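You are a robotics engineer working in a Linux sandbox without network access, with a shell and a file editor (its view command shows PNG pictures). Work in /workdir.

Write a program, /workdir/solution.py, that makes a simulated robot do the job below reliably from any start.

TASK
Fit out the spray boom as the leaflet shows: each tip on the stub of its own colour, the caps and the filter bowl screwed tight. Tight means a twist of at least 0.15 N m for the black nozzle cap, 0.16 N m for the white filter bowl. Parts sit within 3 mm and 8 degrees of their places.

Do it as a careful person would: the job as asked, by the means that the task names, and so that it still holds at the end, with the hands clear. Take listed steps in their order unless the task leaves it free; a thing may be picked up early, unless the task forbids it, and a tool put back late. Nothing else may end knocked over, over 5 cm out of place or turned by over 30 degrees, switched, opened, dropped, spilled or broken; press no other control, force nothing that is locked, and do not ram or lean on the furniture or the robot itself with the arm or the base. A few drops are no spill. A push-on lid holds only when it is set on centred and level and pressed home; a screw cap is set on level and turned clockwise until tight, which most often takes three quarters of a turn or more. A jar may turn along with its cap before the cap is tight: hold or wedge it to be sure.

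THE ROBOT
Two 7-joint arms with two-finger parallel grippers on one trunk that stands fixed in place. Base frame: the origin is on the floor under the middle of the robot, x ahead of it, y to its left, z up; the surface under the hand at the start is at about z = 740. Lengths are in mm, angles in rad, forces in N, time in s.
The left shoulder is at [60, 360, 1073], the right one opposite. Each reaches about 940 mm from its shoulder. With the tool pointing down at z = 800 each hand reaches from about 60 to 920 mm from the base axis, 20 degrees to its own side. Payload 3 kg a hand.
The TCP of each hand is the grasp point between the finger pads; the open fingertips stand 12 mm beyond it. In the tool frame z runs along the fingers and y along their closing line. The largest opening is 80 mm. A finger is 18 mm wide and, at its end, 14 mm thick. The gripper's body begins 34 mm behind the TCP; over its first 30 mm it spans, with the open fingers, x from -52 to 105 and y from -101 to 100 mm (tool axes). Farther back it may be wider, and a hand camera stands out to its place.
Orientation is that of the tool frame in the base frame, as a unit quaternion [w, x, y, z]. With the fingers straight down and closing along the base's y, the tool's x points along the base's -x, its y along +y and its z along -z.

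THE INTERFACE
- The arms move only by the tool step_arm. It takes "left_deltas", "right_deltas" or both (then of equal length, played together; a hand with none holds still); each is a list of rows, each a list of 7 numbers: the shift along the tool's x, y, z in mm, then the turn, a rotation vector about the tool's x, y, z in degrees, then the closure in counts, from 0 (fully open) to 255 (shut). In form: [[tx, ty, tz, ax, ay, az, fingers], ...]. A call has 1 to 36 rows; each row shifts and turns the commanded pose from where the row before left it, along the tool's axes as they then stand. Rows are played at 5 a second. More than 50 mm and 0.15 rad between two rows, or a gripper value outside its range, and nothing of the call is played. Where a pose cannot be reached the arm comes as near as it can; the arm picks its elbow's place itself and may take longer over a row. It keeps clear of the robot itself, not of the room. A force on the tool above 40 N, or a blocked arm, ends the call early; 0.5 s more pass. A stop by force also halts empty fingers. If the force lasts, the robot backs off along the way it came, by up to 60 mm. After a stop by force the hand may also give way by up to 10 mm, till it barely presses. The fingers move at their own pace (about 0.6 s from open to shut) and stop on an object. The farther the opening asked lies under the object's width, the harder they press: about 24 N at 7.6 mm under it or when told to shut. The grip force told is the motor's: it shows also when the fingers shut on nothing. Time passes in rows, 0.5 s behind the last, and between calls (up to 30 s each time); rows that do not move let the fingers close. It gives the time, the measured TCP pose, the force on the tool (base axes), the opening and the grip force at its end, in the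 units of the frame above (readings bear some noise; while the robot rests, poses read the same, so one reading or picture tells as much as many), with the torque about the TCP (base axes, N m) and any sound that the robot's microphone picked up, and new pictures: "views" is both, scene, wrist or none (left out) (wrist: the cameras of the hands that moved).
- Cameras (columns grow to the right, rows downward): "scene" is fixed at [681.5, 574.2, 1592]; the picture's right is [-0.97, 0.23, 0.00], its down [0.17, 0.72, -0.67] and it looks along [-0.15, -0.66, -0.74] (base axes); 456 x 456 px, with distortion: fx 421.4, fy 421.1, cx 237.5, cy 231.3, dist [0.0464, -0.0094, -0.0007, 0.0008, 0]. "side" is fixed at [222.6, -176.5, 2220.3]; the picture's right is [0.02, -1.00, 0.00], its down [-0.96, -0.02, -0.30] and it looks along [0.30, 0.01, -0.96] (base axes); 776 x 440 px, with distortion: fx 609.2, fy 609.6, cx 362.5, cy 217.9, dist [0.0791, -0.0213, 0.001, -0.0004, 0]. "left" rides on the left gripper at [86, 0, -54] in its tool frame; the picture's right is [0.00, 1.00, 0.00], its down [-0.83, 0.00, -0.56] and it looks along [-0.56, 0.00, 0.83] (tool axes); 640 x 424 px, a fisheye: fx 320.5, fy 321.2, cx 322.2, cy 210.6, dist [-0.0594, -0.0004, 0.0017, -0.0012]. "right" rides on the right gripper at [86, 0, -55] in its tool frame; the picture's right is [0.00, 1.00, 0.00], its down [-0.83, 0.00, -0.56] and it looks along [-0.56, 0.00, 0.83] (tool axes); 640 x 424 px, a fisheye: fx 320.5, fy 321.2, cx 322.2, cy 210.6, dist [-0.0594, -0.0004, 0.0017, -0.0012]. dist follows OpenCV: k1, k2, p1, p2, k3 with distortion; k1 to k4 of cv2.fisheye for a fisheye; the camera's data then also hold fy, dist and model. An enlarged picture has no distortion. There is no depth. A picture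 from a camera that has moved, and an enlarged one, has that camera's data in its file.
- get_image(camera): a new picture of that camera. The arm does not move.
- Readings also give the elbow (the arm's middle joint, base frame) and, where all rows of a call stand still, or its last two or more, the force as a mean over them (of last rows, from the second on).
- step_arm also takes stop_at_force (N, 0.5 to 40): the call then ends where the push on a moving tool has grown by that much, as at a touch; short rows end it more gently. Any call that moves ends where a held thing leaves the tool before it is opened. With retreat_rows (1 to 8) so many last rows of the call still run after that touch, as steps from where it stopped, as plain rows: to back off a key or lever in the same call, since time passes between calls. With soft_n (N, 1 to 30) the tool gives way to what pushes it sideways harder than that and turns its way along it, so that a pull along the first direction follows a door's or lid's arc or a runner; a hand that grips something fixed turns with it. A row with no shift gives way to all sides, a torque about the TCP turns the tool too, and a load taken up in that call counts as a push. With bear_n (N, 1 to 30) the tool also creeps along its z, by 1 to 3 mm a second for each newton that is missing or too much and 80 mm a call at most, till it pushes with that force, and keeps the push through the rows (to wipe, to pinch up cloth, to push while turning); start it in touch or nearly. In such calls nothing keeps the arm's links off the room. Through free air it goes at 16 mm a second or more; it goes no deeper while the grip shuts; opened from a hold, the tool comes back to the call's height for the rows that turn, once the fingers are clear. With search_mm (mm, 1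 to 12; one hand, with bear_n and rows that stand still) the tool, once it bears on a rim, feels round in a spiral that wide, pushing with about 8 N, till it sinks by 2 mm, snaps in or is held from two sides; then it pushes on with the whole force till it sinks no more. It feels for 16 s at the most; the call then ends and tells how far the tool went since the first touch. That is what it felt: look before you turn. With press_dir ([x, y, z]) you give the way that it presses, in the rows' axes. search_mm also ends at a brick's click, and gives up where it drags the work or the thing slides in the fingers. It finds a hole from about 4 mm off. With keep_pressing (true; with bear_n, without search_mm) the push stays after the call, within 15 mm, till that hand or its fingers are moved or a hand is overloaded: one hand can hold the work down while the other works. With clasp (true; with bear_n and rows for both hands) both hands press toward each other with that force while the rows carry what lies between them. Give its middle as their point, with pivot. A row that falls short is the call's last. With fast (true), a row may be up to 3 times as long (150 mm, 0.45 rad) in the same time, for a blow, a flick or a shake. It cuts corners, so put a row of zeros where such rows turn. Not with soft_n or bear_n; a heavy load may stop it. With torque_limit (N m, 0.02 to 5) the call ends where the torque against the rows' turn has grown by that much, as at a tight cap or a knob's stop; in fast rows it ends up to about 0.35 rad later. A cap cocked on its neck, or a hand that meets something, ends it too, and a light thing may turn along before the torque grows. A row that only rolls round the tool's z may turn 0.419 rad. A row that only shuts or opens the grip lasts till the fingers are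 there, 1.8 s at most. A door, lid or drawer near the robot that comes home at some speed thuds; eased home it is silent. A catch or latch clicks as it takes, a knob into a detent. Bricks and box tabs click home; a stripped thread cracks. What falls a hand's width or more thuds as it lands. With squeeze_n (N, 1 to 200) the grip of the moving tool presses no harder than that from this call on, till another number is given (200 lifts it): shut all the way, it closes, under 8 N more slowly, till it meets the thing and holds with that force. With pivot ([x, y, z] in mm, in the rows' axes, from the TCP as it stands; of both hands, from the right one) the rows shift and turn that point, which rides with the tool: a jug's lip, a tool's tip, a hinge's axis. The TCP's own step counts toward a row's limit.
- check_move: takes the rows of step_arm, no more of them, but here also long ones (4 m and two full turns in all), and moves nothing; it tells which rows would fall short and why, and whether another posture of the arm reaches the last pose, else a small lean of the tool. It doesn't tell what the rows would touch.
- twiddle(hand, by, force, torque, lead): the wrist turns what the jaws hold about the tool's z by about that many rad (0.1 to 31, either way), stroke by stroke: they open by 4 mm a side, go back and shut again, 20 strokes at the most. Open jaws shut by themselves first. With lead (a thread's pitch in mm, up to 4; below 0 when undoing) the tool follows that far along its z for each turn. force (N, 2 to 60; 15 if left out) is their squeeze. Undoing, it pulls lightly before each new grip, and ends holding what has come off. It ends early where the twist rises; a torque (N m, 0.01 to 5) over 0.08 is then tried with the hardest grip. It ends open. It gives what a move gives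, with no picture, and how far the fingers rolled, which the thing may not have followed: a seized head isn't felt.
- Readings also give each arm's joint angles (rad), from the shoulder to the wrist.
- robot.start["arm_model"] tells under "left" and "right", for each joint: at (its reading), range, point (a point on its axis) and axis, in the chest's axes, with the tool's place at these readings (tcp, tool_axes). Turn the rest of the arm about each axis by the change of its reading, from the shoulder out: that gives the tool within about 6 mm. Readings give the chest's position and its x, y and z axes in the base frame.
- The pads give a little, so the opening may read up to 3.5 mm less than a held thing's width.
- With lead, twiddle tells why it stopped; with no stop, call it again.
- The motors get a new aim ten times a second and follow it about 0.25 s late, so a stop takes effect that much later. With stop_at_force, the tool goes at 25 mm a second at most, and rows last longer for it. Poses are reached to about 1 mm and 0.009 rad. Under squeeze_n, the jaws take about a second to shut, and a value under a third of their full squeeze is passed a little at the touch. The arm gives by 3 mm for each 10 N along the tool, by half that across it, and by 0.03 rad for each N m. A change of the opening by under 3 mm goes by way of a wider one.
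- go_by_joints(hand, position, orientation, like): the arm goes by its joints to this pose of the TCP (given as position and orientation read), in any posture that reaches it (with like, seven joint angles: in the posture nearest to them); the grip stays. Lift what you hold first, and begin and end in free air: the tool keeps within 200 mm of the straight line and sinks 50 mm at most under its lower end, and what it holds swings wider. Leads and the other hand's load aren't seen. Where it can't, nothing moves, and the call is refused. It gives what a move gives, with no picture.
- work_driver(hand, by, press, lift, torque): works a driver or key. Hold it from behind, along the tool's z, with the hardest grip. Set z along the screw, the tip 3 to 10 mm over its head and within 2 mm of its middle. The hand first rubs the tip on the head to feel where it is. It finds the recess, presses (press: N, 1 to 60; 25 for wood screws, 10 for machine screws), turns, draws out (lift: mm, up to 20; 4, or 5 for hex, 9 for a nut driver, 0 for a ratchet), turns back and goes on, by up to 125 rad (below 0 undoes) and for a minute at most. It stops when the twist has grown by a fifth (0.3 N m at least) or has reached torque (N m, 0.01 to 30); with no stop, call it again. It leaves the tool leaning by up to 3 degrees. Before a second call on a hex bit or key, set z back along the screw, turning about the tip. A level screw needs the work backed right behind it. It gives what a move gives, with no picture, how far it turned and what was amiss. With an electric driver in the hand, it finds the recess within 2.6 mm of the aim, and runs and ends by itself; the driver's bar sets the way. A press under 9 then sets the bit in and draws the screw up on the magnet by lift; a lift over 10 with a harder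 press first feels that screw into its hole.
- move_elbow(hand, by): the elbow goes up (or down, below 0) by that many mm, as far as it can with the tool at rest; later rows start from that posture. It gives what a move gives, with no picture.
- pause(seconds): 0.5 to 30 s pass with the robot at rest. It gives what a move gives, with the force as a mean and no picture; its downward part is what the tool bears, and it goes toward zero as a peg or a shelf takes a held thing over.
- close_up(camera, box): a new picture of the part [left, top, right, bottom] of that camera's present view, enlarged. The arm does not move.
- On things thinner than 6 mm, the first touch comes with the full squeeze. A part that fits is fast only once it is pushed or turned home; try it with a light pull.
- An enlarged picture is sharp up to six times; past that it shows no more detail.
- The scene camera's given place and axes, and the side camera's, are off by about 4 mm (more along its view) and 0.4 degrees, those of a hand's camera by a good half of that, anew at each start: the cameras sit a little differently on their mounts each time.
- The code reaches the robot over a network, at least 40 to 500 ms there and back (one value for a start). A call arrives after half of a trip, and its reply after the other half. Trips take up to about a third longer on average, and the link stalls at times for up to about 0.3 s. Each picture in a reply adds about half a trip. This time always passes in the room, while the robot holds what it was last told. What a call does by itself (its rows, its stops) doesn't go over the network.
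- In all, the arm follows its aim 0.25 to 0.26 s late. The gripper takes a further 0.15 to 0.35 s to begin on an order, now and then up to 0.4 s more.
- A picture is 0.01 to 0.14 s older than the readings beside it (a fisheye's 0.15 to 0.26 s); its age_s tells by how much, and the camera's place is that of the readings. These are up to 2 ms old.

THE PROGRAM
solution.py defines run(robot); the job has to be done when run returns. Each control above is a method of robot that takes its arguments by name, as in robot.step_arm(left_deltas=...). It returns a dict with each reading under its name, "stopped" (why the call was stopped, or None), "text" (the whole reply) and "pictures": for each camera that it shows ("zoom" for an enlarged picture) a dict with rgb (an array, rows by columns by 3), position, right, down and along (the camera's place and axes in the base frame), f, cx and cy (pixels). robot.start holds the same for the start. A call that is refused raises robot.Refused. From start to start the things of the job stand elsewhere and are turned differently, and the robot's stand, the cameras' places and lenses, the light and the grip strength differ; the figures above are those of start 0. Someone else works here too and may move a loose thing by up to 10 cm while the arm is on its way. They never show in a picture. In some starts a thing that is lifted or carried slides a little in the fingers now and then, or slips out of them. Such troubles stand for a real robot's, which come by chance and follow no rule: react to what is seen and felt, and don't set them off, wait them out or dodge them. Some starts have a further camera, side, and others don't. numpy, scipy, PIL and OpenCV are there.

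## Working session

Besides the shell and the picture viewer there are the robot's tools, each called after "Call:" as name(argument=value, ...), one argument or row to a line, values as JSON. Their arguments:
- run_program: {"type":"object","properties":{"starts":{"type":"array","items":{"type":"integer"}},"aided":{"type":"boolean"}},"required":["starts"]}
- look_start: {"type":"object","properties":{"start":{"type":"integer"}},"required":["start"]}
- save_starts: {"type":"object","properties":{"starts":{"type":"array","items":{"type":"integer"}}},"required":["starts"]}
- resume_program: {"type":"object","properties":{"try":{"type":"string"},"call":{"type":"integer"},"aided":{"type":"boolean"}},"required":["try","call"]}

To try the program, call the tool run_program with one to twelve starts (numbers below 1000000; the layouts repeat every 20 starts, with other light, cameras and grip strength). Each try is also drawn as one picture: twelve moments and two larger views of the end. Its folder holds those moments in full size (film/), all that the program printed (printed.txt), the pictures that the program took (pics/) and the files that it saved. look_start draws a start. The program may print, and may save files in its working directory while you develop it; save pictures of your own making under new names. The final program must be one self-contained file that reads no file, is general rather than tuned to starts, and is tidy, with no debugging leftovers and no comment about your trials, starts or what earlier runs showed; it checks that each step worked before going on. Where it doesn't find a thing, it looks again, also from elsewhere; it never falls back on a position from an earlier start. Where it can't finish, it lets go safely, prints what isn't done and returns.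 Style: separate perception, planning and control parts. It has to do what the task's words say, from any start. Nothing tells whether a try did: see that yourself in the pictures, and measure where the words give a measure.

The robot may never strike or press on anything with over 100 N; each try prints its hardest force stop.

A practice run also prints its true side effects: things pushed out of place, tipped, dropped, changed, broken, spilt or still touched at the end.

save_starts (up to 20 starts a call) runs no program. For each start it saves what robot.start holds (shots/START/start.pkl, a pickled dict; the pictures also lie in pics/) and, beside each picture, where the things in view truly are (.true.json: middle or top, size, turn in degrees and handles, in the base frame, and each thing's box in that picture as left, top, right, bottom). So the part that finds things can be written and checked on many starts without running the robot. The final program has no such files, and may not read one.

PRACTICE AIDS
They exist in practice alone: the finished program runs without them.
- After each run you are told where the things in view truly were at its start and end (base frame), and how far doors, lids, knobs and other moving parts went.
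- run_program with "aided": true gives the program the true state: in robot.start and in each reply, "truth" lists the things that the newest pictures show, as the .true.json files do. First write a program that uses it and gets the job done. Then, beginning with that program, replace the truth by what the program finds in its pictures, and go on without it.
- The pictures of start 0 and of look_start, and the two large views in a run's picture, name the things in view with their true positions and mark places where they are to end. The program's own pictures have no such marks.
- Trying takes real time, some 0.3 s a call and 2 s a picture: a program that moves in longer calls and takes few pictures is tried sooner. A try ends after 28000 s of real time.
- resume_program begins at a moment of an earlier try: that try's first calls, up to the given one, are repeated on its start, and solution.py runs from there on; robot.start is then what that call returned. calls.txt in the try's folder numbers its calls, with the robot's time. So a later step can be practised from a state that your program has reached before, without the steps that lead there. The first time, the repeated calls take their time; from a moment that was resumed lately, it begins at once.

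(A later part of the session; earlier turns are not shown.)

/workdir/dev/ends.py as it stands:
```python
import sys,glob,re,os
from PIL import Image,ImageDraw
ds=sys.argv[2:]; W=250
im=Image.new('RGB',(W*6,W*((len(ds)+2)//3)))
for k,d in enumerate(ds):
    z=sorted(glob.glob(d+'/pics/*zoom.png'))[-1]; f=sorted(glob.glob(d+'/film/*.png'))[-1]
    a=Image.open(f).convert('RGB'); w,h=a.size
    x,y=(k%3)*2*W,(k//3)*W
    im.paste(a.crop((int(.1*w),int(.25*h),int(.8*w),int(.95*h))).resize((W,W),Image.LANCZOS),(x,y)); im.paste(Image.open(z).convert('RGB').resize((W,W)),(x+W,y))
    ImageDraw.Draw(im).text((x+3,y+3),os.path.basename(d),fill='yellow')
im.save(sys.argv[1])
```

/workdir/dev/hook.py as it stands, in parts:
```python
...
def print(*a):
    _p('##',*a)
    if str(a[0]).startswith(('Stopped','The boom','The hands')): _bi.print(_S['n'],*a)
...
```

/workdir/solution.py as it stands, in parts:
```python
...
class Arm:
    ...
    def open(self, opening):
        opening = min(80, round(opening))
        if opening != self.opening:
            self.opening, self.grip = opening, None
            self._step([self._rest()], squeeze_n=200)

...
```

View /workdir/dev/m.png

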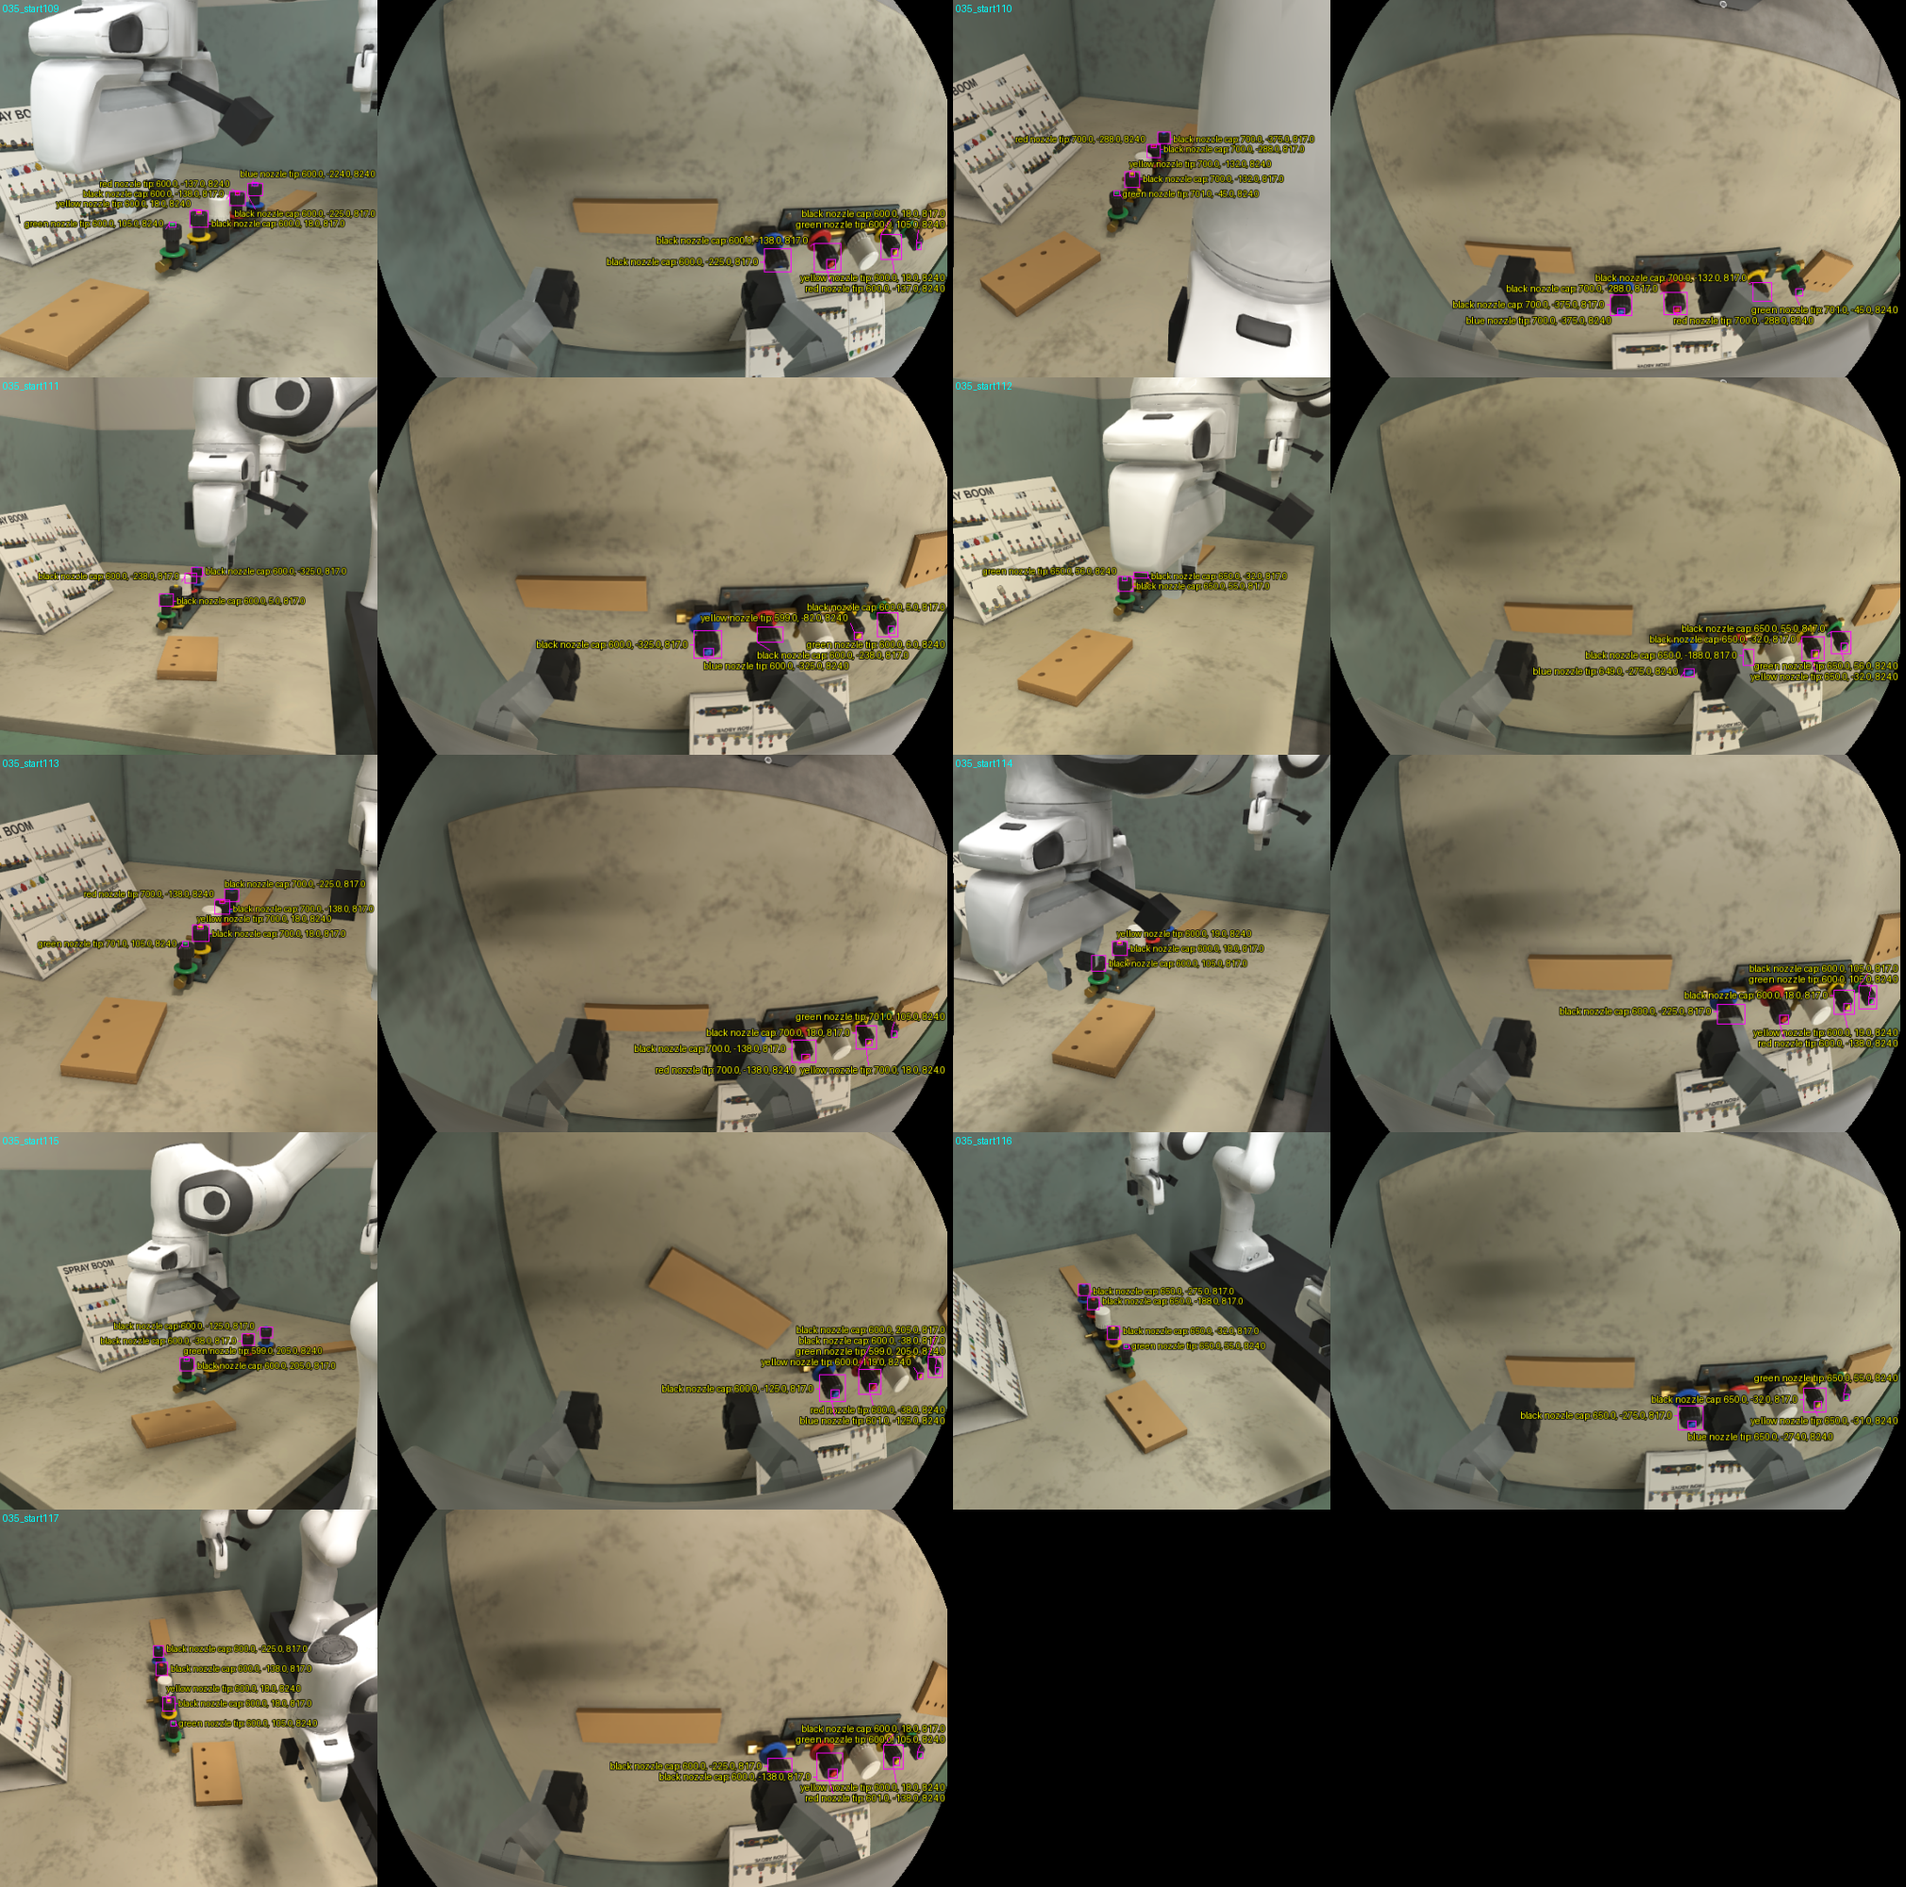

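Call:
run_program(
  starts=[118,119,1203,2511,3320,4408,5517,6604,7712],
)

```text
start 118: the program ran to its end; ended at 1372 s after 623 calls; force stops 0; side effects: none; picture: runs/036_start118/film.png
truly, at the start (base frame, mm): white nozzle strainer middle [828.0, 280.0, 753.0], turned 53.0 degrees; brass swirl core middle [687.0, 206.0, 766.0], turned -78.0 degrees; green nozzle tip middle [654.0, -438.0, 748.0], turned 3.0 degrees; white nozzle strainer middle [785.0, 290.0, 753.0], turned -34.0 degrees; brass swirl core middle [697.0, 161.0, 766.0], turned -78.0 degrees; yellow nozzle tip middle [541.0, -524.0, 748.0], turned 66.0 degrees; white nozzle strainer middle [796.0, -94.0, 753.0], turned -150.0 degrees; brass swirl core middle [707.0, 116.0, 766.0], turned -78.0 degrees; red nozzle tip middle [836.0, -549.0, 748.0], turned -146.0 degrees; white nozzle strainer middle [742.0, -98.0, 753.0], turned -101.0 degrees; brass swirl core middle [717.0, 71.0, 766.0], turned -78.0 degrees; blue nozzle tip middle [599.0, -288.0, 748.0], turned -100.0 degrees; orange filter screen middle [654.0, 318.0, 762.0], turned -64.0 degrees; black nozzle cap middle [692.0, -285.0, 751.0], turned -20.0 degrees; black nozzle cap middle [507.0, -304.0, 751.0], turned 21.0 degrees; black nozzle cap middle [850.0, -352.0, 751.0], turned 4.0 degrees
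truly, at the end (base frame, mm): white nozzle strainer middle [650.0, -32.0, 797.0], turned 34.0 degrees; brass swirl core middle [650.0, 55.0, 816.0], turned -93.0 degrees; green nozzle tip middle [650.0, 56.0, 824.0], turned 33.0 degrees; white nozzle strainer middle [650.0, 55.0, 797.0], turned -56.0 degrees; brass swirl core middle [650.0, -32.0, 816.0], turned -93.0 degrees; yellow nozzle tip middle [649.0, -32.0, 824.0], turned 81.0 degrees; white nozzle strainer middle [650.0, -188.0, 797.0], turned -172.0 degrees; brass swirl core middle [650.0, -188.0, 816.0], turned -107.0 degrees; red nozzle tip middle [650.0, -188.0, 824.0], turned -132.0 degrees; white nozzle strainer middle [650.0, -275.0, 797.0], turned -100.0 degrees; brass swirl core middle [650.0, -275.0, 816.0], turned -92.0 degrees; blue nozzle tip middle [650.0, -275.0, 824.0], turned 94.0 degrees; orange filter screen middle [649.0, -110.0, 814.0], turned -79.0 degrees; black nozzle cap middle [650.0, -275.0, 817.0], turned -16.0 degrees; black nozzle cap middle [650.0, -188.0, 817.0], turned 10.0 degrees; black nozzle cap middle [650.0, 55.0, 817.0], turned 1.0 degrees
Fitted: strainer on the blue socket
Fitted: strainer on the green socket
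Fitted: strainer on the yellow socket
Fitted: strainer on the red socket
Fitted: core on the green socket
Fitted: core on the yellow socket
The core catches on the red socket
Fitted: core on the red socket
Fitted: core on the blue socket
Fitted: yellow tip on the yellow socket
Fitted: red tip on the red socket
Fitted: blue tip on the blue socket
Fitted: green tip on the green socket
Fitted: cap on the red socket
Fitted: cap on the yellow socket
Fitted: cap on the blue socket
Fitted: cap on the green socket
Fitted: screen on the filter socket
Fitted: bowl on the filter socket
The boom is fitted out

start 119: the program ran to its end; ended at 1398 s after 671 calls; force stops 0; side effects: none; picture: runs/036_start119/film.png
truly, at the start (base frame, mm): white nozzle strainer middle [759.0, 358.0, 753.0], turned -24.0 degrees; brass swirl core middle [611.0, 334.0, 766.0], turned -90.0 degrees; green nozzle tip middle [694.0, -263.0, 760.0], turned 81.0 degrees; white nozzle strainer middle [841.0, 158.0, 753.0], turned -16.0 degrees; brass swirl core middle [611.0, 288.0, 766.0], turned -90.0 degrees; yellow nozzle tip middle [526.0, -257.0, 748.0], turned -143.0 degrees; white nozzle strainer middle [542.0, 344.0, 753.0], turned -83.0 degrees; brass swirl core middle [611.0, 242.0, 766.0], turned -90.0 degrees; red nozzle tip middle [490.0, -494.0, 748.0], turned 19.0 degrees; white nozzle strainer middle [540.0, 250.0, 753.0], turned -112.0 degrees; brass swirl core middle [611.0, 196.0, 766.0], turned -90.0 degrees; blue nozzle tip middle [813.0, -315.0, 748.0], turned -165.0 degrees; orange filter screen middle [821.0, 201.0, 762.0], turned -160.0 degrees; black nozzle cap middle [473.0, -565.0, 751.0], turned 128.0 degrees; black nozzle cap middle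 [558.0, -559.0, 751.0], turned -123.0 degrees; black nozzle cap middle [725.0, -122.0, 751.0], turned -45.0 degrees
truly, at the end (base frame, mm): white nozzle strainer middle [600.0, -138.0, 797.0], turned -35.0 degrees; brass swirl core middle [600.0, 105.0, 816.0], turned -107.0 degrees; green nozzle tip middle [601.0, 105.0, 824.0], turned 81.0 degrees; white nozzle strainer middle [600.0, -225.0, 797.0], turned -33.0 degrees; brass swirl core middle [600.0, 18.0, 816.0], turned -102.0 degrees; yellow nozzle tip middle [600.0, 18.0, 824.0], turned -128.0 degrees; white nozzle strainer middle [600.0, 105.0, 797.0], turned -121.0 degrees; brass swirl core middle [600.0, -138.0, 816.0], turned -89.0 degrees; red nozzle tip middle [600.0, -138.0, 824.0], turned 18.0 degrees; white nozzle strainer middle [600.0, 18.0, 797.0], turned -106.0 degrees; brass swirl core middle [600.0, -225.0, 816.0], turned -90.0 degrees; blue nozzle tip middle [600.0, -224.0, 824.0], turned -167.0 degrees; orange filter screen middle [601.0, -60.0, 814.0], turned -174.0 degrees; black nozzle cap middle [600.0, -138.0, 817.0], turned 118.0 degrees; black nozzle cap middle [600.0, -225.0, 817.0], turned -139.0 degrees; black nozzle cap middle [600.0, 105.0, 817.0], turned -72.0 degrees
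Fitted: strainer on the green socket
Fitted: strainer on the yellow socket
Fitted: strainer on the red socket
Fitted: strainer on the blue socket
Fitted: core on the green socket
The core catches on the yellow socket
Fitted: core on the yellow socket
Fitted: core on the red socket
Fitted: core on the blue socket
Fitted: blue tip on the blue socket
Fitted: yellow tip on the yellow socket
Fitted: green tip on the green socket
Fitted: red tip on the red socket
Fitted: cap on the blue socket
Fitted: cap on the green socket
Fitted: cap on the red socket
Fitted: cap on the yellow socket
The screen catches on the filter socket
Fitted: screen on the filter socket
Fitted: bowl on the filter socket
The boom is fitted out

start 1203: the program ran to its end; ended at 1358 s after 673 calls; force stops 0; side effects: none; picture: runs/036_start1203/film.png
truly, at the start (base frame, mm): white nozzle strainer middle [631.0, 121.0, 753.0], turned -88.0 degrees; brass swirl core middle [815.0, 253.0, 766.0], turned -76.0 degrees; green nozzle tip middle [777.0, -466.0, 748.0], turned 150.0 degrees; white nozzle strainer middle [735.0, 357.0, 753.0], turned -69.0 degrees; brass swirl core middle [826.0, 209.0, 766.0], turned -76.0 degrees; yellow nozzle tip middle [615.0, -137.0, 748.0], turned 128.0 degrees; white nozzle strainer middle [751.0, 296.0, 753.0], turned -124.0 degrees; brass swirl core middle [837.0, 164.0, 766.0], turned -76.0 degrees; red nozzle tip middle [596.0, -226.0, 748.0], turned 124.0 degrees; white nozzle strainer middle [858.0, -135.0, 753.0], turned -18.0 degrees; brass swirl core middle [849.0, 119.0, 766.0], turned -76.0 degrees; blue nozzle tip middle [785.0, -388.0, 748.0], turned -151.0 degrees; orange filter screen middle [768.0, -60.0,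 762.0], turned -142.0 degrees; black nozzle cap middle [768.0, -12.0, 751.0], turned 2.0 degrees; black nozzle cap middle [770.0, -214.0, 751.0], turned 56.0 degrees; black nozzle cap middle [779.0, -288.0, 751.0], turned 48.0 degrees
truly, at the end (base frame, mm): white nozzle strainer middle [700.0, -138.0, 797.0], turned -105.0 degrees; green nozzle tip middle [701.0, 106.0, 824.0], turned 166.0 degrees; white nozzle strainer middle [700.0, 106.0, 797.0], turned -78.0 degrees; yellow nozzle tip middle [699.0, 19.0, 824.0], turned 144.0 degrees; white nozzle strainer middle [700.0, 18.0, 797.0], turned -145.0 degrees; red nozzle tip middle [700.0, -138.0, 824.0], turned 124.0 degrees; white nozzle strainer middle [700.0, -225.0, 797.0], turned -12.0 degrees; blue nozzle tip middle [700.0, -225.0, 824.0], turned -152.0 degrees; orange filter screen middle [700.0, -60.0, 814.0], turned -128.0 degrees; black nozzle cap middle [700.0, 105.0, 817.0], turned -87.0 degrees; black nozzle cap middle [700.0, -138.0, 817.0], turned 69.0 degrees; black nozzle cap middle [700.0, -225.0, 817.0], turned 35.0 degrees; black nozzle cap middle [700.0, 18.0, 817.0], turned 31.0 degrees; white filter bowl middle [700.0, -60.0, 815.0], turned -33.0 degrees; nozzle board middle [675.0, -405.0, 746.0], turned -90.0 degrees
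Fitted: strainer on the green socket
Fitted: strainer on the yellow socket
Fitted: strainer on the red socket
Fitted: strainer on the blue socket
Fitted: core on the green socket
Fitted: core on the yellow socket
Fitted: core on the red socket
Fitted: core on the blue socket
Fitted: red tip on the red socket
Fitted: blue tip on the blue socket
Fitted: yellow tip on the yellow socket
Fitted: green tip on the green socket
Fitted: cap on the blue socket
Fitted: cap on the yellow socket
Fitted: cap on the red socket
Fitted: cap on the green socket
Fitted: screen on the filter socket
Fitted: bowl on the filter socket
The boom is fitted out

start 2511: the program ran to its end; ended at 1336 s after 681 calls; force stops 0; side effects: none; picture: runs/036_start2511/film.png
truly, at the start (base frame, mm): white nozzle strainer middle [751.0, 88.0, 753.0], turned -86.0 degrees; brass swirl core middle [464.0, 239.0, 766.0], turned -81.0 degrees; green nozzle tip middle [475.0, -481.0, 748.0], turned -4.0 degrees; white nozzle strainer middle [528.0, -35.0, 753.0], turned -48.0 degrees; brass swirl core middle [471.0, 193.0, 766.0], turned -81.0 degrees; yellow nozzle tip middle [532.0, -589.0, 748.0], turned 177.0 degrees; white nozzle strainer middle [715.0, -58.0, 753.0], turned -160.0 degrees; brass swirl core middle [478.0, 148.0, 766.0], turned -81.0 degrees; red nozzle tip middle [649.0, -635.0, 748.0], turned -38.0 degrees; white nozzle strainer middle [484.0, -213.0, 753.0], turned -153.0 degrees; brass swirl core middle [486.0, 102.0, 766.0], turned -81.0 degrees; blue nozzle tip middle [608.0, -388.0, 748.0], turned -174.0 degrees; orange filter screen middle [666.0, 319.0, 762.0], turned -1.0 degrees; black nozzle cap middle [679.0, -555.0, 751.0], turned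 -141.0 degrees; black nozzle cap middle [466.0, -145.0, 751.0], turned 157.0 degrees; black nozzle cap middle [669.0, -435.0, 751.0], turned 163.0 degrees
truly, at the end (base frame, mm): white nozzle strainer middle [600.0, 5.0, 797.0], turned -102.0 degrees; brass swirl core middle [600.0, 5.0, 816.0], turned -78.0 degrees; green nozzle tip middle [600.0, 5.0, 824.0], turned 10.0 degrees; white nozzle strainer middle [600.0, -82.0, 797.0], turned -38.0 degrees; brass swirl core middle [600.0, -82.0, 816.0], turned -79.0 degrees; yellow nozzle tip middle [600.0, -82.0, 824.0], turned -168.0 degrees; white nozzle strainer middle [600.0, -238.0, 797.0], turned -168.0 degrees; brass swirl core middle [600.0, -238.0, 816.0], turned -82.0 degrees; red nozzle tip middle [600.0, -238.0, 824.0], turned -22.0 degrees; white nozzle strainer middle [600.0, -325.0, 797.0], turned -165.0 degrees; brass swirl core middle [600.0, -325.0, 816.0], turned -97.0 degrees; blue nozzle tip middle [600.0, -325.0, 824.0], turned 96.0 degrees; orange filter screen middle [600.0, -160.0, 814.0], turned -15.0 degrees; black nozzle cap middle [600.0, -325.0, 817.0], turned -160.0 degrees; black nozzle cap middle [600.0, 5.0, 817.0], turned 143.0 degrees; black nozzle cap middle [600.0, -238.0, 817.0], turned 155.0 degrees
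Fitted: strainer on the yellow socket
Fitted: strainer on the blue socket
Fitted: strainer on the red socket
Fitted: strainer on the green socket
Fitted: core on the green socket
Fitted: core on the yellow socket
Fitted: core on the red socket
Fitted: core on the blue socket
Fitted: red tip on the red socket
Fitted: green tip on the green socket
Fitted: yellow tip on the yellow socket
Fitted: blue tip on the blue socket
Fitted: cap on the green socket
The cap catches on the red socket
Fitted: cap on the red socket
Fitted: cap on the blue socket
Fitted: cap on the yellow socket
Fitted: screen on the filter socket
Fitted: bowl on the filter socket
The boom is fitted out

start 3320: the program ran to its end; ended at 1426 s after 700 calls; force stops 0; side effects: none; picture: runs/036_start3320/film.png
truly, at the start (base frame, mm): white nozzle strainer middle [556.0, 291.0, 753.0], turned -171.0 degrees; brass swirl core middle [675.0, 263.0, 766.0], turned -79.0 degrees; green nozzle tip middle [604.0, -283.0, 748.0], turned 124.0 degrees; white nozzle strainer middle [554.0, 104.0, 753.0], turned 9.0 degrees; brass swirl core middle [683.0, 218.0, 766.0], turned -79.0 degrees; yellow nozzle tip middle [588.0, -36.0, 748.0], turned 121.0 degrees; white nozzle strainer middle [484.0, 52.0, 753.0], turned -53.0 degrees; brass swirl core middle [692.0, 173.0, 766.0], turned -79.0 degrees; red nozzle tip middle [617.0, -617.0, 748.0], turned -72.0 degrees; white nozzle strainer middle [577.0, 144.0, 753.0], turned -161.0 degrees; brass swirl core middle [700.0, 127.0, 766.0], turned -79.0 degrees; blue nozzle tip middle [707.0, -299.0, 748.0], turned -75.0 degrees; orange filter screen middle [588.0, 36.0, 762.0], turned -105.0 degrees; black nozzle cap middle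 [727.0, -202.0, 751.0], turned 145.0 degrees; black nozzle cap middle [476.0, -402.0, 751.0], turned -101.0 degrees; black nozzle cap middle [866.0, -247.0, 751.0], turned -99.0 degrees
truly, at the end (base frame, mm): white nozzle strainer middle [650.0, 55.0, 797.0], turned 169.0 degrees; brass swirl core middle [650.0, 55.0, 816.0], turned -80.0 degrees; green nozzle tip middle [649.0, 55.0, 824.0], turned 122.0 degrees; white nozzle strainer middle [650.0, -188.0, 797.0], turned 12.0 degrees; brass swirl core middle [650.0, -188.0, 816.0], turned -94.0 degrees; yellow nozzle tip middle [651.0, -32.0, 824.0], turned 120.0 degrees; white nozzle strainer middle [650.0, -275.0, 797.0], turned -57.0 degrees; brass swirl core middle [650.0, -32.0, 816.0], turned -94.0 degrees; red nozzle tip middle [650.0, -188.0, 824.0], turned -72.0 degrees; white nozzle strainer middle [650.0, -32.0, 797.0], turned -147.0 degrees; brass swirl core middle [650.0, -275.0, 816.0], turned -93.0 degrees; blue nozzle tip middle [650.0, -276.0, 824.0], turned -75.0 degrees; orange filter screen middle [650.0, -110.0, 814.0], turned -104.0 degrees; black nozzle cap middle [650.0, -32.0, 817.0], turned 130.0 degrees; black nozzle cap middle [650.0, -275.0, 817.0], turned -116.0 degrees; black nozzle cap middle [650.0, 55.0, 817.0], turned -115.0 degrees
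Fitted: strainer on the yellow socket
Fitted: strainer on the red socket
Fitted: strainer on the blue socket
Fitted: strainer on the green socket
Fitted: core on the green socket
Fitted: core on the yellow socket
Fitted: core on the red socket
Fitted: core on the blue socket
Fitted: blue tip on the blue socket
Fitted: red tip on the red socket
Fitted: yellow tip on the yellow socket
Fitted: green tip on the green socket
The cap catches on the red socket
Fitted: cap on the red socket
The cap catches on the blue socket
Fitted: cap on the blue socket
The cap catches on the yellow socket
Fitted: cap on the yellow socket
Fitted: cap on the green socket
Fitted: screen on the filter socket
Fitted: bowl on the filter socket
The boom is fitted out

start 4408: the program ran to its end; ended at 1703 s after 841 calls; force stops 0; side effects: none; picture: runs/036_start4408/film.png
truly, at the start (base frame, mm): white nozzle strainer middle [566.0, 30.0, 753.0], turned 112.0 degrees; brass swirl core middle [680.0, 121.0, 766.0], turned -81.0 degrees; green nozzle tip middle [584.0, -456.0, 748.0], turned -96.0 degrees; white nozzle strainer middle [469.0, 62.0, 753.0], turned -10.0 degrees; brass swirl core middle [687.0, 75.0, 766.0], turned -81.0 degrees; yellow nozzle tip middle [792.0, -694.0, 748.0], turned -66.0 degrees; white nozzle strainer middle [671.0, -249.0, 753.0], turned -55.0 degrees; brass swirl core middle [694.0, 30.0, 766.0], turned -81.0 degrees; red nozzle tip middle [621.0, -594.0, 760.0], turned 160.0 degrees; white nozzle strainer middle [495.0, -275.0, 753.0], turned -16.0 degrees; brass swirl core middle [701.0, -16.0, 766.0], turned -81.0 degrees; blue nozzle tip middle [483.0, -568.0, 748.0], turned -102.0 degrees; orange filter screen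 middle [448.0, -87.0, 762.0], turned 89.0 degrees; black nozzle cap middle [731.0, -656.0, 751.0], turned 29.0 degrees; black nozzle cap middle [768.0, -543.0, 751.0], turned 70.0 degrees; black nozzle cap middle [470.0, -504.0, 751.0], turned -54.0 degrees
truly, at the end (base frame, mm): white nozzle strainer middle [600.0, -95.0, 797.0], turned 101.0 degrees; brass swirl core middle [600.0, -94.0, 816.0], turned -97.0 degrees; green nozzle tip middle [600.0, -94.0, 824.0], turned -81.0 degrees; white nozzle strainer middle [600.0, -182.0, 797.0], turned -12.0 degrees; brass swirl core middle [600.0, -182.0, 816.0], turned -83.0 degrees; yellow nozzle tip middle [601.0, -182.0, 824.0], turned -50.0 degrees; white nozzle strainer middle [600.0, -338.0, 797.0], turned -79.0 degrees; brass swirl core middle [600.0, -338.0, 816.0], turned -95.0 degrees; red nozzle tip middle [600.0, -338.0, 824.0], turned 173.0 degrees; white nozzle strainer middle [600.0, -425.0, 797.0], turned 17.0 degrees; brass swirl core middle [600.0, -425.0, 816.0], turned -98.0 degrees; blue nozzle tip middle [601.0, -425.0, 824.0], turned -86.0 degrees; orange filter screen middle [600.0, -259.0, 814.0], turned 88.0 degrees; black nozzle cap middle [600.0, -425.0, 817.0], turned 34.0 degrees; black nozzle cap middle [600.0, -182.0, 817.0], turned 56.0 degrees; black nozzle cap middle [600.0, -338.0, 817.0], turned -68.0 degrees
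Fitted: strainer on the green socket
The strainer is not where it was
Fitted: strainer on the yellow socket
Fitted: strainer on the red socket
Drawing the strainer into the open
Fitted: strainer on the blue socket
Fitted: core on the red socket
The core catches on the yellow socket
Fitted: core on the yellow socket
The core catches on the blue socket
Fitted: core on the blue socket
Fitted: core on the green socket
Fitted: blue tip on the blue socket
Fitted: red tip on the red socket
Fitted: yellow tip on the yellow socket
Drawing the green tip into the open
Fitted: green tip on the green socket
Fitted: cap on the red socket
Fitted: cap on the green socket
Fitted: cap on the blue socket
Fitted: cap on the yellow socket
Fitted: screen on the filter socket
Fitted: bowl on the filter socket
The boom is fitted out

start 5517: the program ran to its end; ended at 1470 s after 631 calls; force stops 0; side effects: none; picture: runs/036_start5517/film.png
truly, at the start (base frame, mm): white nozzle strainer middle [740.0, 238.0, 753.0], turned 22.0 degrees; brass swirl core middle [489.0, 290.0, 766.0], turned -97.0 degrees; green nozzle tip middle [564.0, -562.0, 748.0], turned -147.0 degrees; white nozzle strainer middle [495.0, 61.0, 753.0], turned 53.0 degrees; brass swirl core middle [483.0, 244.0, 766.0], turned -97.0 degrees; yellow nozzle tip middle [575.0, -174.0, 756.0], turned -177.0 degrees; white nozzle strainer middle [630.0, 245.0, 753.0], turned 127.0 degrees; brass swirl core middle [478.0, 198.0, 766.0], turned -97.0 degrees; red nozzle tip middle [483.0, -499.0, 748.0], turned 106.0 degrees; white nozzle strainer middle [685.0, -54.0, 753.0], turned -84.0 degrees; brass swirl core middle [472.0, 153.0, 766.0], turned -97.0 degrees; blue nozzle tip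 middle [724.0, -457.0, 748.0], turned 46.0 degrees; orange filter screen middle [644.0, 432.0, 762.0], turned -55.0 degrees; black nozzle cap middle [669.0, -275.0, 751.0], turned 129.0 degrees; black nozzle cap middle [759.0, -85.0, 751.0], turned -115.0 degrees; black nozzle cap middle [655.0, -160.0, 751.0], turned 35.0 degrees
truly, at the end (base frame, mm): white nozzle strainer middle [600.0, 18.0, 797.0], turned 31.0 degrees; brass swirl core middle [600.0, 105.0, 816.0], turned -97.0 degrees; green nozzle tip middle [600.0, 105.0, 824.0], turned -119.0 degrees; white nozzle strainer middle [600.0, -138.0, 797.0], turned 50.0 degrees; brass swirl core middle [600.0, 18.0, 816.0], turned -95.0 degrees; yellow nozzle tip middle [600.0, 18.0, 824.0], turned -162.0 degrees; white nozzle strainer middle [600.0, 105.0, 797.0], turned 111.0 degrees; brass swirl core middle [600.0, -138.0, 816.0], turned -96.0 degrees; red nozzle tip middle [601.0, -138.0, 824.0], turned 105.0 degrees; white nozzle strainer middle [600.0, -225.0, 797.0], turned -83.0 degrees; brass swirl core middle [600.0, -225.0, 816.0], turned -97.0 degrees; blue nozzle tip middle [600.0, -225.0, 824.0], turned 45.0 degrees; orange filter screen middle [600.0, -60.0, 814.0], turned -69.0 degrees; black nozzle cap middle [600.0, -225.0, 817.0], turned 115.0 degrees; black nozzle cap middle [600.0, 18.0, 817.0], turned -131.0 degrees; black nozzle cap middle [600.0, -138.0, 817.0], turned 22.0 degrees
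Fitted: strainer on the blue socket
Fitted: strainer on the red socket
Fitted: strainer on the green socket
Fitted: strainer on the yellow socket
Fitted: core on the green socket
Fitted: core on the yellow socket
Fitted: core on the red socket
Fitted: core on the blue socket
Fitted: blue tip on the blue socket
Fitted: red tip on the red socket
Fitted: green tip on the green socket
Fitted: yellow tip on the yellow socket
Fitted: cap on the blue socket
Fitted: cap on the green socket
Fitted: cap on the yellow socket
Fitted: cap on the red socket
Fitted: screen on the filter socket
Fitted: bowl on the filter socket
The boom is fitted out

start 6604: the program ran to its end; ended at 1452 s after 681 calls; force stops 0; side effects: none; picture: runs/036_start6604/film.png
truly, at the start (base frame, mm): white nozzle strainer middle [407.0, 133.0, 753.0], turned 62.0 degrees; brass swirl core middle [739.0, 322.0, 766.0], turned -104.0 degrees; green nozzle tip middle [522.0, -340.0, 748.0], turned -54.0 degrees; white nozzle strainer middle [480.0, 328.0, 753.0], turned -173.0 degrees; brass swirl core middle [728.0, 278.0, 766.0], turned -104.0 degrees; yellow nozzle tip middle [496.0, -7.0, 748.0], turned -127.0 degrees; white nozzle strainer middle [633.0, 158.0, 753.0], turned 91.0 degrees; brass swirl core middle [717.0, 233.0, 766.0], turned -104.0 degrees; red nozzle tip middle [791.0, -263.0, 748.0], turned 14.0 degrees; white nozzle strainer middle [701.0, -68.0, 753.0], turned 111.0 degrees; brass swirl core middle [705.0, 189.0, 766.0], turned -104.0 degrees; blue nozzle tip middle [491.0, -210.0, 748.0], turned -78.0 degrees; orange filter screen middle [805.0, -67.0, 762.0], turned -15.0 degrees; black nozzle cap middle [769.0, -427.0, 751.0], turned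 -172.0 degrees; black nozzle cap middle [684.0, -224.0, 751.0], turned -123.0 degrees; black nozzle cap middle [653.0, 50.0, 751.0], turned 9.0 degrees
truly, at the end (base frame, mm): white nozzle strainer middle [600.0, -138.0, 797.0], turned 48.0 degrees; brass swirl core middle [600.0, 105.0, 816.0], turned -119.0 degrees; green nozzle tip middle [600.0, 105.0, 824.0], turned -38.0 degrees; white nozzle strainer middle [600.0, 105.0, 797.0], turned 169.0 degrees; brass swirl core middle [600.0, 18.0, 816.0], turned -121.0 degrees; yellow nozzle tip middle [601.0, 18.0, 824.0], turned -98.0 degrees; white nozzle strainer middle [600.0, 18.0, 797.0], turned 79.0 degrees; brass swirl core middle [600.0, -138.0, 816.0], turned -102.0 degrees; red nozzle tip middle [600.0, -138.0, 824.0], turned 15.0 degrees; white nozzle strainer middle [600.0, -225.0, 797.0], turned 101.0 degrees; brass swirl core middle [600.0, -225.0, 816.0], turned -119.0 degrees; blue nozzle tip middle [600.0, -224.0, 824.0], turned -77.0 degrees; orange filter screen middle [600.0, -60.0, 814.0], turned -16.0 degrees; black nozzle cap middle [600.0, -225.0, 817.0], turned 174.0 degrees; black nozzle cap middle [600.0, -138.0, 817.0], turned -105.0 degrees; black nozzle cap middle [600.0, 105.0, 817.0], turned 13.0 degrees
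Fitted: strainer on the blue socket
Fitted: strainer on the red socket
Fitted: strainer on the yellow socket
Fitted: strainer on the green socket
Fitted: core on the green socket
The core catches on the yellow socket
Fitted: core on the yellow socket
Fitted: core on the red socket
Fitted: core on the blue socket
Fitted: blue tip on the blue socket
Fitted: red tip on the red socket
Fitted: yellow tip on the yellow socket
Fitted: green tip on the green socket
Fitted: cap on the green socket
Fitted: cap on the yellow socket
Fitted: cap on the blue socket
Fitted: cap on the red socket
Fitted: screen on the filter socket
Fitted: bowl on the filter socket
The boom is fitted out

start 7712: the program ran to its end; ended at 1440 s after 655 calls; force stops 0; side effects: none; picture: runs/036_start7712/film.png
truly, at the start (base frame, mm): white nozzle strainer middle [827.0, 120.0, 753.0], turned -90.0 degrees; brass swirl core middle [603.0, 344.0, 766.0], turned -91.0 degrees; green nozzle tip middle [825.0, -471.0, 748.0], turned -137.0 degrees; white nozzle strainer middle [792.0, 61.0, 753.0], turned 11.0 degrees; brass swirl core middle [603.0, 298.0, 766.0], turned -91.0 degrees; yellow nozzle tip middle [545.0, -515.0, 748.0], turned 119.0 degrees; white nozzle strainer middle [782.0, 160.0, 753.0], turned 175.0 degrees; brass swirl core middle [602.0, 252.0, 766.0], turned -91.0 degrees; red nozzle tip middle [581.0, -315.0, 748.0], turned 83.0 degrees; white nozzle strainer middle [747.0, -77.0, 753.0], turned -102.0 degrees; brass swirl core middle [601.0, 206.0, 766.0], turned -91.0 degrees; blue nozzle tip middle [745.0, -560.0, 748.0], turned -179.0 degrees; orange filter screen middle [787.0, -146.0, 762.0], turned 155.0 degrees; black nozzle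 cap middle [724.0, -281.0, 751.0], turned 3.0 degrees; black nozzle cap middle [818.0, -233.0, 751.0], turned -159.0 degrees; black nozzle cap middle [832.0, -358.0, 751.0], turned 145.0 degrees
truly, at the end (base frame, mm): white nozzle strainer middle [650.0, -188.0, 797.0], turned -112.0 degrees; brass swirl core middle [650.0, 55.0, 816.0], turned -105.0 degrees; green nozzle tip middle [650.0, 56.0, 824.0], turned -121.0 degrees; white nozzle strainer middle [650.0, -32.0, 797.0], turned 3.0 degrees; brass swirl core middle [650.0, -32.0, 816.0], turned -106.0 degrees; yellow nozzle tip middle [650.0, -32.0, 824.0], turned 134.0 degrees; white nozzle strainer middle [650.0, 55.0, 797.0], turned 167.0 degrees; brass swirl core middle [650.0, -188.0, 816.0], turned -104.0 degrees; red nozzle tip middle [650.0, -188.0, 824.0], turned 82.0 degrees; white nozzle strainer middle [650.0, -275.0, 797.0], turned -101.0 degrees; brass swirl core middle [650.0, -275.0, 816.0], turned -106.0 degrees; blue nozzle tip middle [650.0, -275.0, 824.0], turned 179.0 degrees; orange filter screen middle [650.0, -110.0, 814.0], turned 155.0 degrees; black nozzle cap middle [650.0, -188.0, 817.0], turned 39.0 degrees; black nozzle cap middle [650.0, 55.0, 817.0], turned -161.0 degrees; black nozzle cap middle [650.0, -32.0, 817.0], turned 146.0 degrees
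Fitted: strainer on the blue socket
Fitted: strainer on the green socket
Fitted: strainer on the yellow socket
Fitted: strainer on the red socket
Fitted: core on the green socket
Fitted: core on the yellow socket
Fitted: core on the red socket
Fitted: core on the blue socket
Fitted: red tip on the red socket
Fitted: blue tip on the blue socket
Fitted: yellow tip on the yellow socket
Fitted: green tip on the green socket
Fitted: cap on the blue socket
Fitted: cap on the green socket
Fitted: cap on the yellow socket
Fitted: cap on the red socket
Fitted: screen on the filter socket
The bowl is not where it was
Fitted: bowl on the filter socket
The boom is fitted out
```

```bash
cd /workdir && cmp solution.py clean_034.py && echo same && ls runs | tail -12 && python3 dev/ends.py dev/m.png runs/036_start* && python3 -c "
from PIL import Image; print(Image.open('dev/m.png').size)"
```

```text
same
035_start115
035_start116
035_start117
036_start118
036_start119
036_start1203
036_start2511
036_start3320
036_start4408
036_start5517
036_start6604
036_start7712
(1500, 750)
```

View /workdir/dev/m.png

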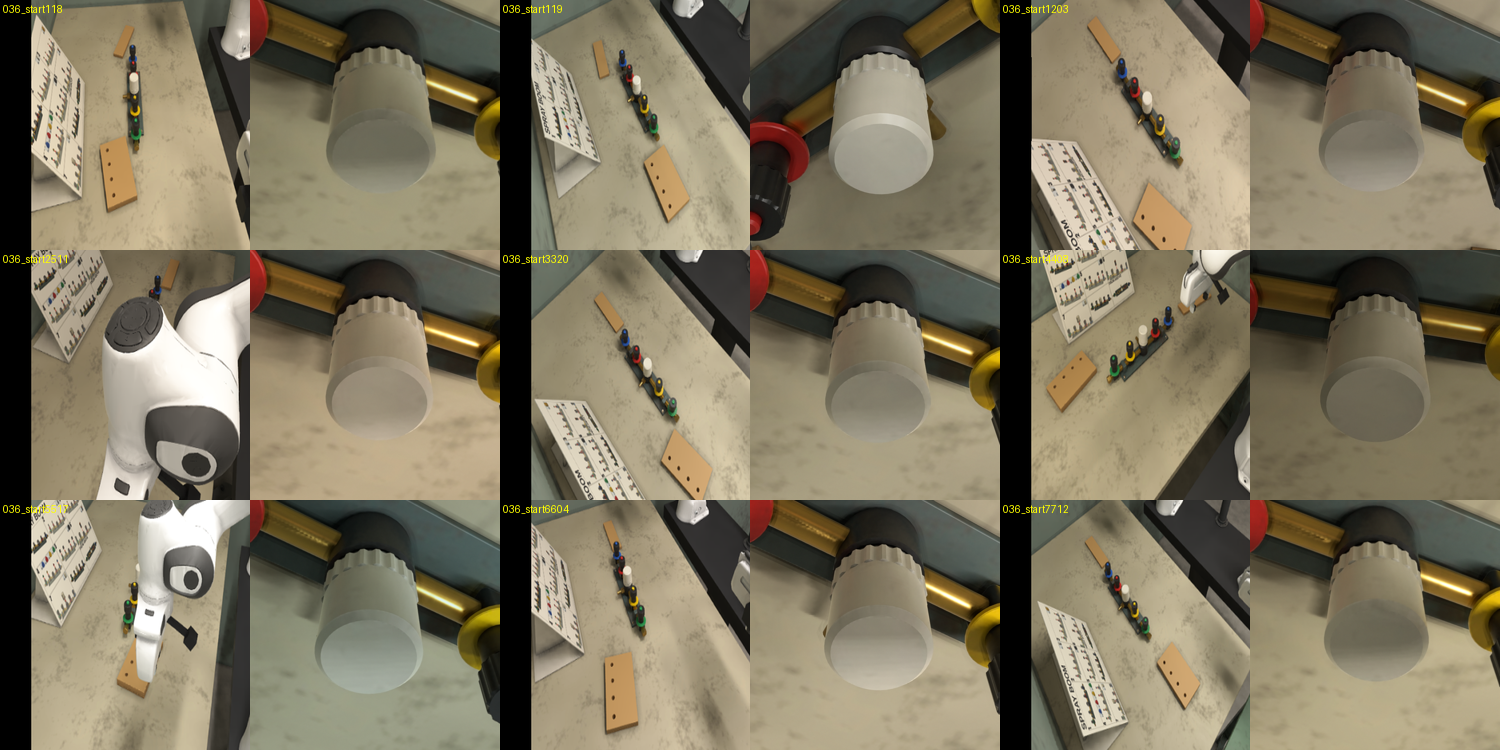

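```bash
cd /workdir && for d in runs/036_start*; do echo "== $d"; tail -n 12 $d/printed.txt | cut -c1-200; done
```

```text
== runs/036_start118
Fitted: core on the blue socket
Fitted: yellow tip on the yellow socket
Fitted: red tip on the red socket
Fitted: blue tip on the blue socket
Fitted: green tip on the green socket
Fitted: cap on the red socket
Fitted: cap on the yellow socket
Fitted: cap on the blue socket
Fitted: cap on the green socket
Fitted: screen on the filter socket
Fitted: bowl on the filter socket
The boom is fitted out
== runs/036_start119
Fitted: blue tip on the blue socket
Fitted: yellow tip on the yellow socket
Fitted: green tip on the green socket
Fitted: red tip on the red socket
Fitted: cap on the blue socket
Fitted: cap on the green socket
Fitted: cap on the red socket
Fitted: cap on the yellow socket
The screen catches on the filter socket
Fitted: screen on the filter socket
Fitted: bowl on the filter socket
The boom is fitted out
== runs/036_start1203
Fitted: core on the blue socket
Fitted: red tip on the red socket
Fitted: blue tip on the blue socket
Fitted: yellow tip on the yellow socket
Fitted: green tip on the green socket
Fitted: cap on the blue socket
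Fitted: cap on the yellow socket
Fitted: cap on the red socket
Fitted: cap on the green socket
Fitted: screen on the filter socket
Fitted: bowl on the filter socket
The boom is fitted out
== runs/036_start2511
Fitted: red tip on the red socket
Fitted: green tip on the green socket
Fitted: yellow tip on the yellow socket
Fitted: blue tip on the blue socket
Fitted: cap on the green socket
The cap catches on the red socket
Fitted: cap on the red socket
Fitted: cap on the blue socket
Fitted: cap on the yellow socket
Fitted: screen on the filter socket
Fitted: bowl on the filter socket
The boom is fitted out
== runs/036_start3320
Fitted: yellow tip on the yellow socket
Fitted: green tip on the green socket
The cap catches on the red socket
Fitted: cap on the red socket
The cap catches on the blue socket
Fitted: cap on the blue socket
The cap catches on the yellow socket
Fitted: cap on the yellow socket
Fitted: cap on the green socket
Fitted: screen on the filter socket
Fitted: bowl on the filter socket
The boom is fitted out
== runs/036_start4408
Fitted: blue tip on the blue socket
Fitted: red tip on the red socket
Fitted: yellow tip on the yellow socket
Drawing the green tip into the open
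Fitted: green tip on the green socket
Fitted: cap on the red socket
Fitted: cap on the green socket
Fitted: cap on the blue socket
Fitted: cap on the yellow socket
Fitted: screen on the filter socket
Fitted: bowl on the filter socket
The boom is fitted out
== runs/036_start5517
Fitted: core on the blue socket
Fitted: blue tip on the blue socket
Fitted: red tip on the red socket
Fitted: green tip on the green socket
Fitted: yellow tip on the yellow socket
Fitted: cap on the blue socket
Fitted: cap on the green socket
Fitted: cap on the yellow socket
Fitted: cap on the red socket
Fitted: screen on the filter socket
Fitted: bowl on the filter socket
The boom is fitted out
== runs/036_start6604
Fitted: core on the blue socket
Fitted: blue tip on the blue socket
Fitted: red tip on the red socket
Fitted: yellow tip on the yellow socket
Fitted: green tip on the green socket
Fitted: cap on the green socket
Fitted: cap on the yellow socket
Fitted: cap on the blue socket
Fitted: cap on the red socket
Fitted: screen on the filter socket
Fitted: bowl on the filter socket
The boom is fitted out
== runs/036_start7712
Fitted: red tip on the red socket
Fitted: blue tip on the blue socket
Fitted: yellow tip on the yellow socket
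Fitted: green tip on the green socket
Fitted: cap on the blue socket
Fitted: cap on the green socket
Fitted: cap on the yellow socket
Fitted: cap on the red socket
Fitted: screen on the filter socket
The bowl is not where it was
Fitted: bowl on the filter socket
The boom is fitted out
```

```bash
cd /workdir && ls runs/036_start2511 runs/036_start2511/film && ls runs/036_start2511/pics | tail -30 && python3 -c "
from PIL import Image
for s in (2511,5517): print(Image.open(f'runs/036_start{s}/film.png').size)"
```

```text
runs/036_start2511:
calls.txt
film
film.png
pics
printed.txt
solution.py

runs/036_start2511/film:
00_0s.png
01_41s.png
02_79s.png
03_121s.png
04_174s.png
05_243s.png
06_377s.png
07_516s.png
08_769s.png
09_922s.png
10_1139s.png
11_1336s.png
615_zoom.json
615_zoom.png
618_zoom.json
618_zoom.png
619_zoom.json
619_zoom.png
628_zoom.json
628_zoom.png
637_zoom.json
637_zoom.png
659_zoom.json
659_zoom.png
666_zoom.json
666_zoom.png
667_zoom.json
667_zoom.png
681_zoom.json
681_zoom.png
690_zoom.json
690_zoom.png
696_zoom.json
696_zoom.png
697_zoom.json
697_zoom.png
706_zoom.json
706_zoom.png
714_zoom.json
714_zoom.png
737_zoom.json
737_zoom.png
(1280, 1000)
(1280, 1000)
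```

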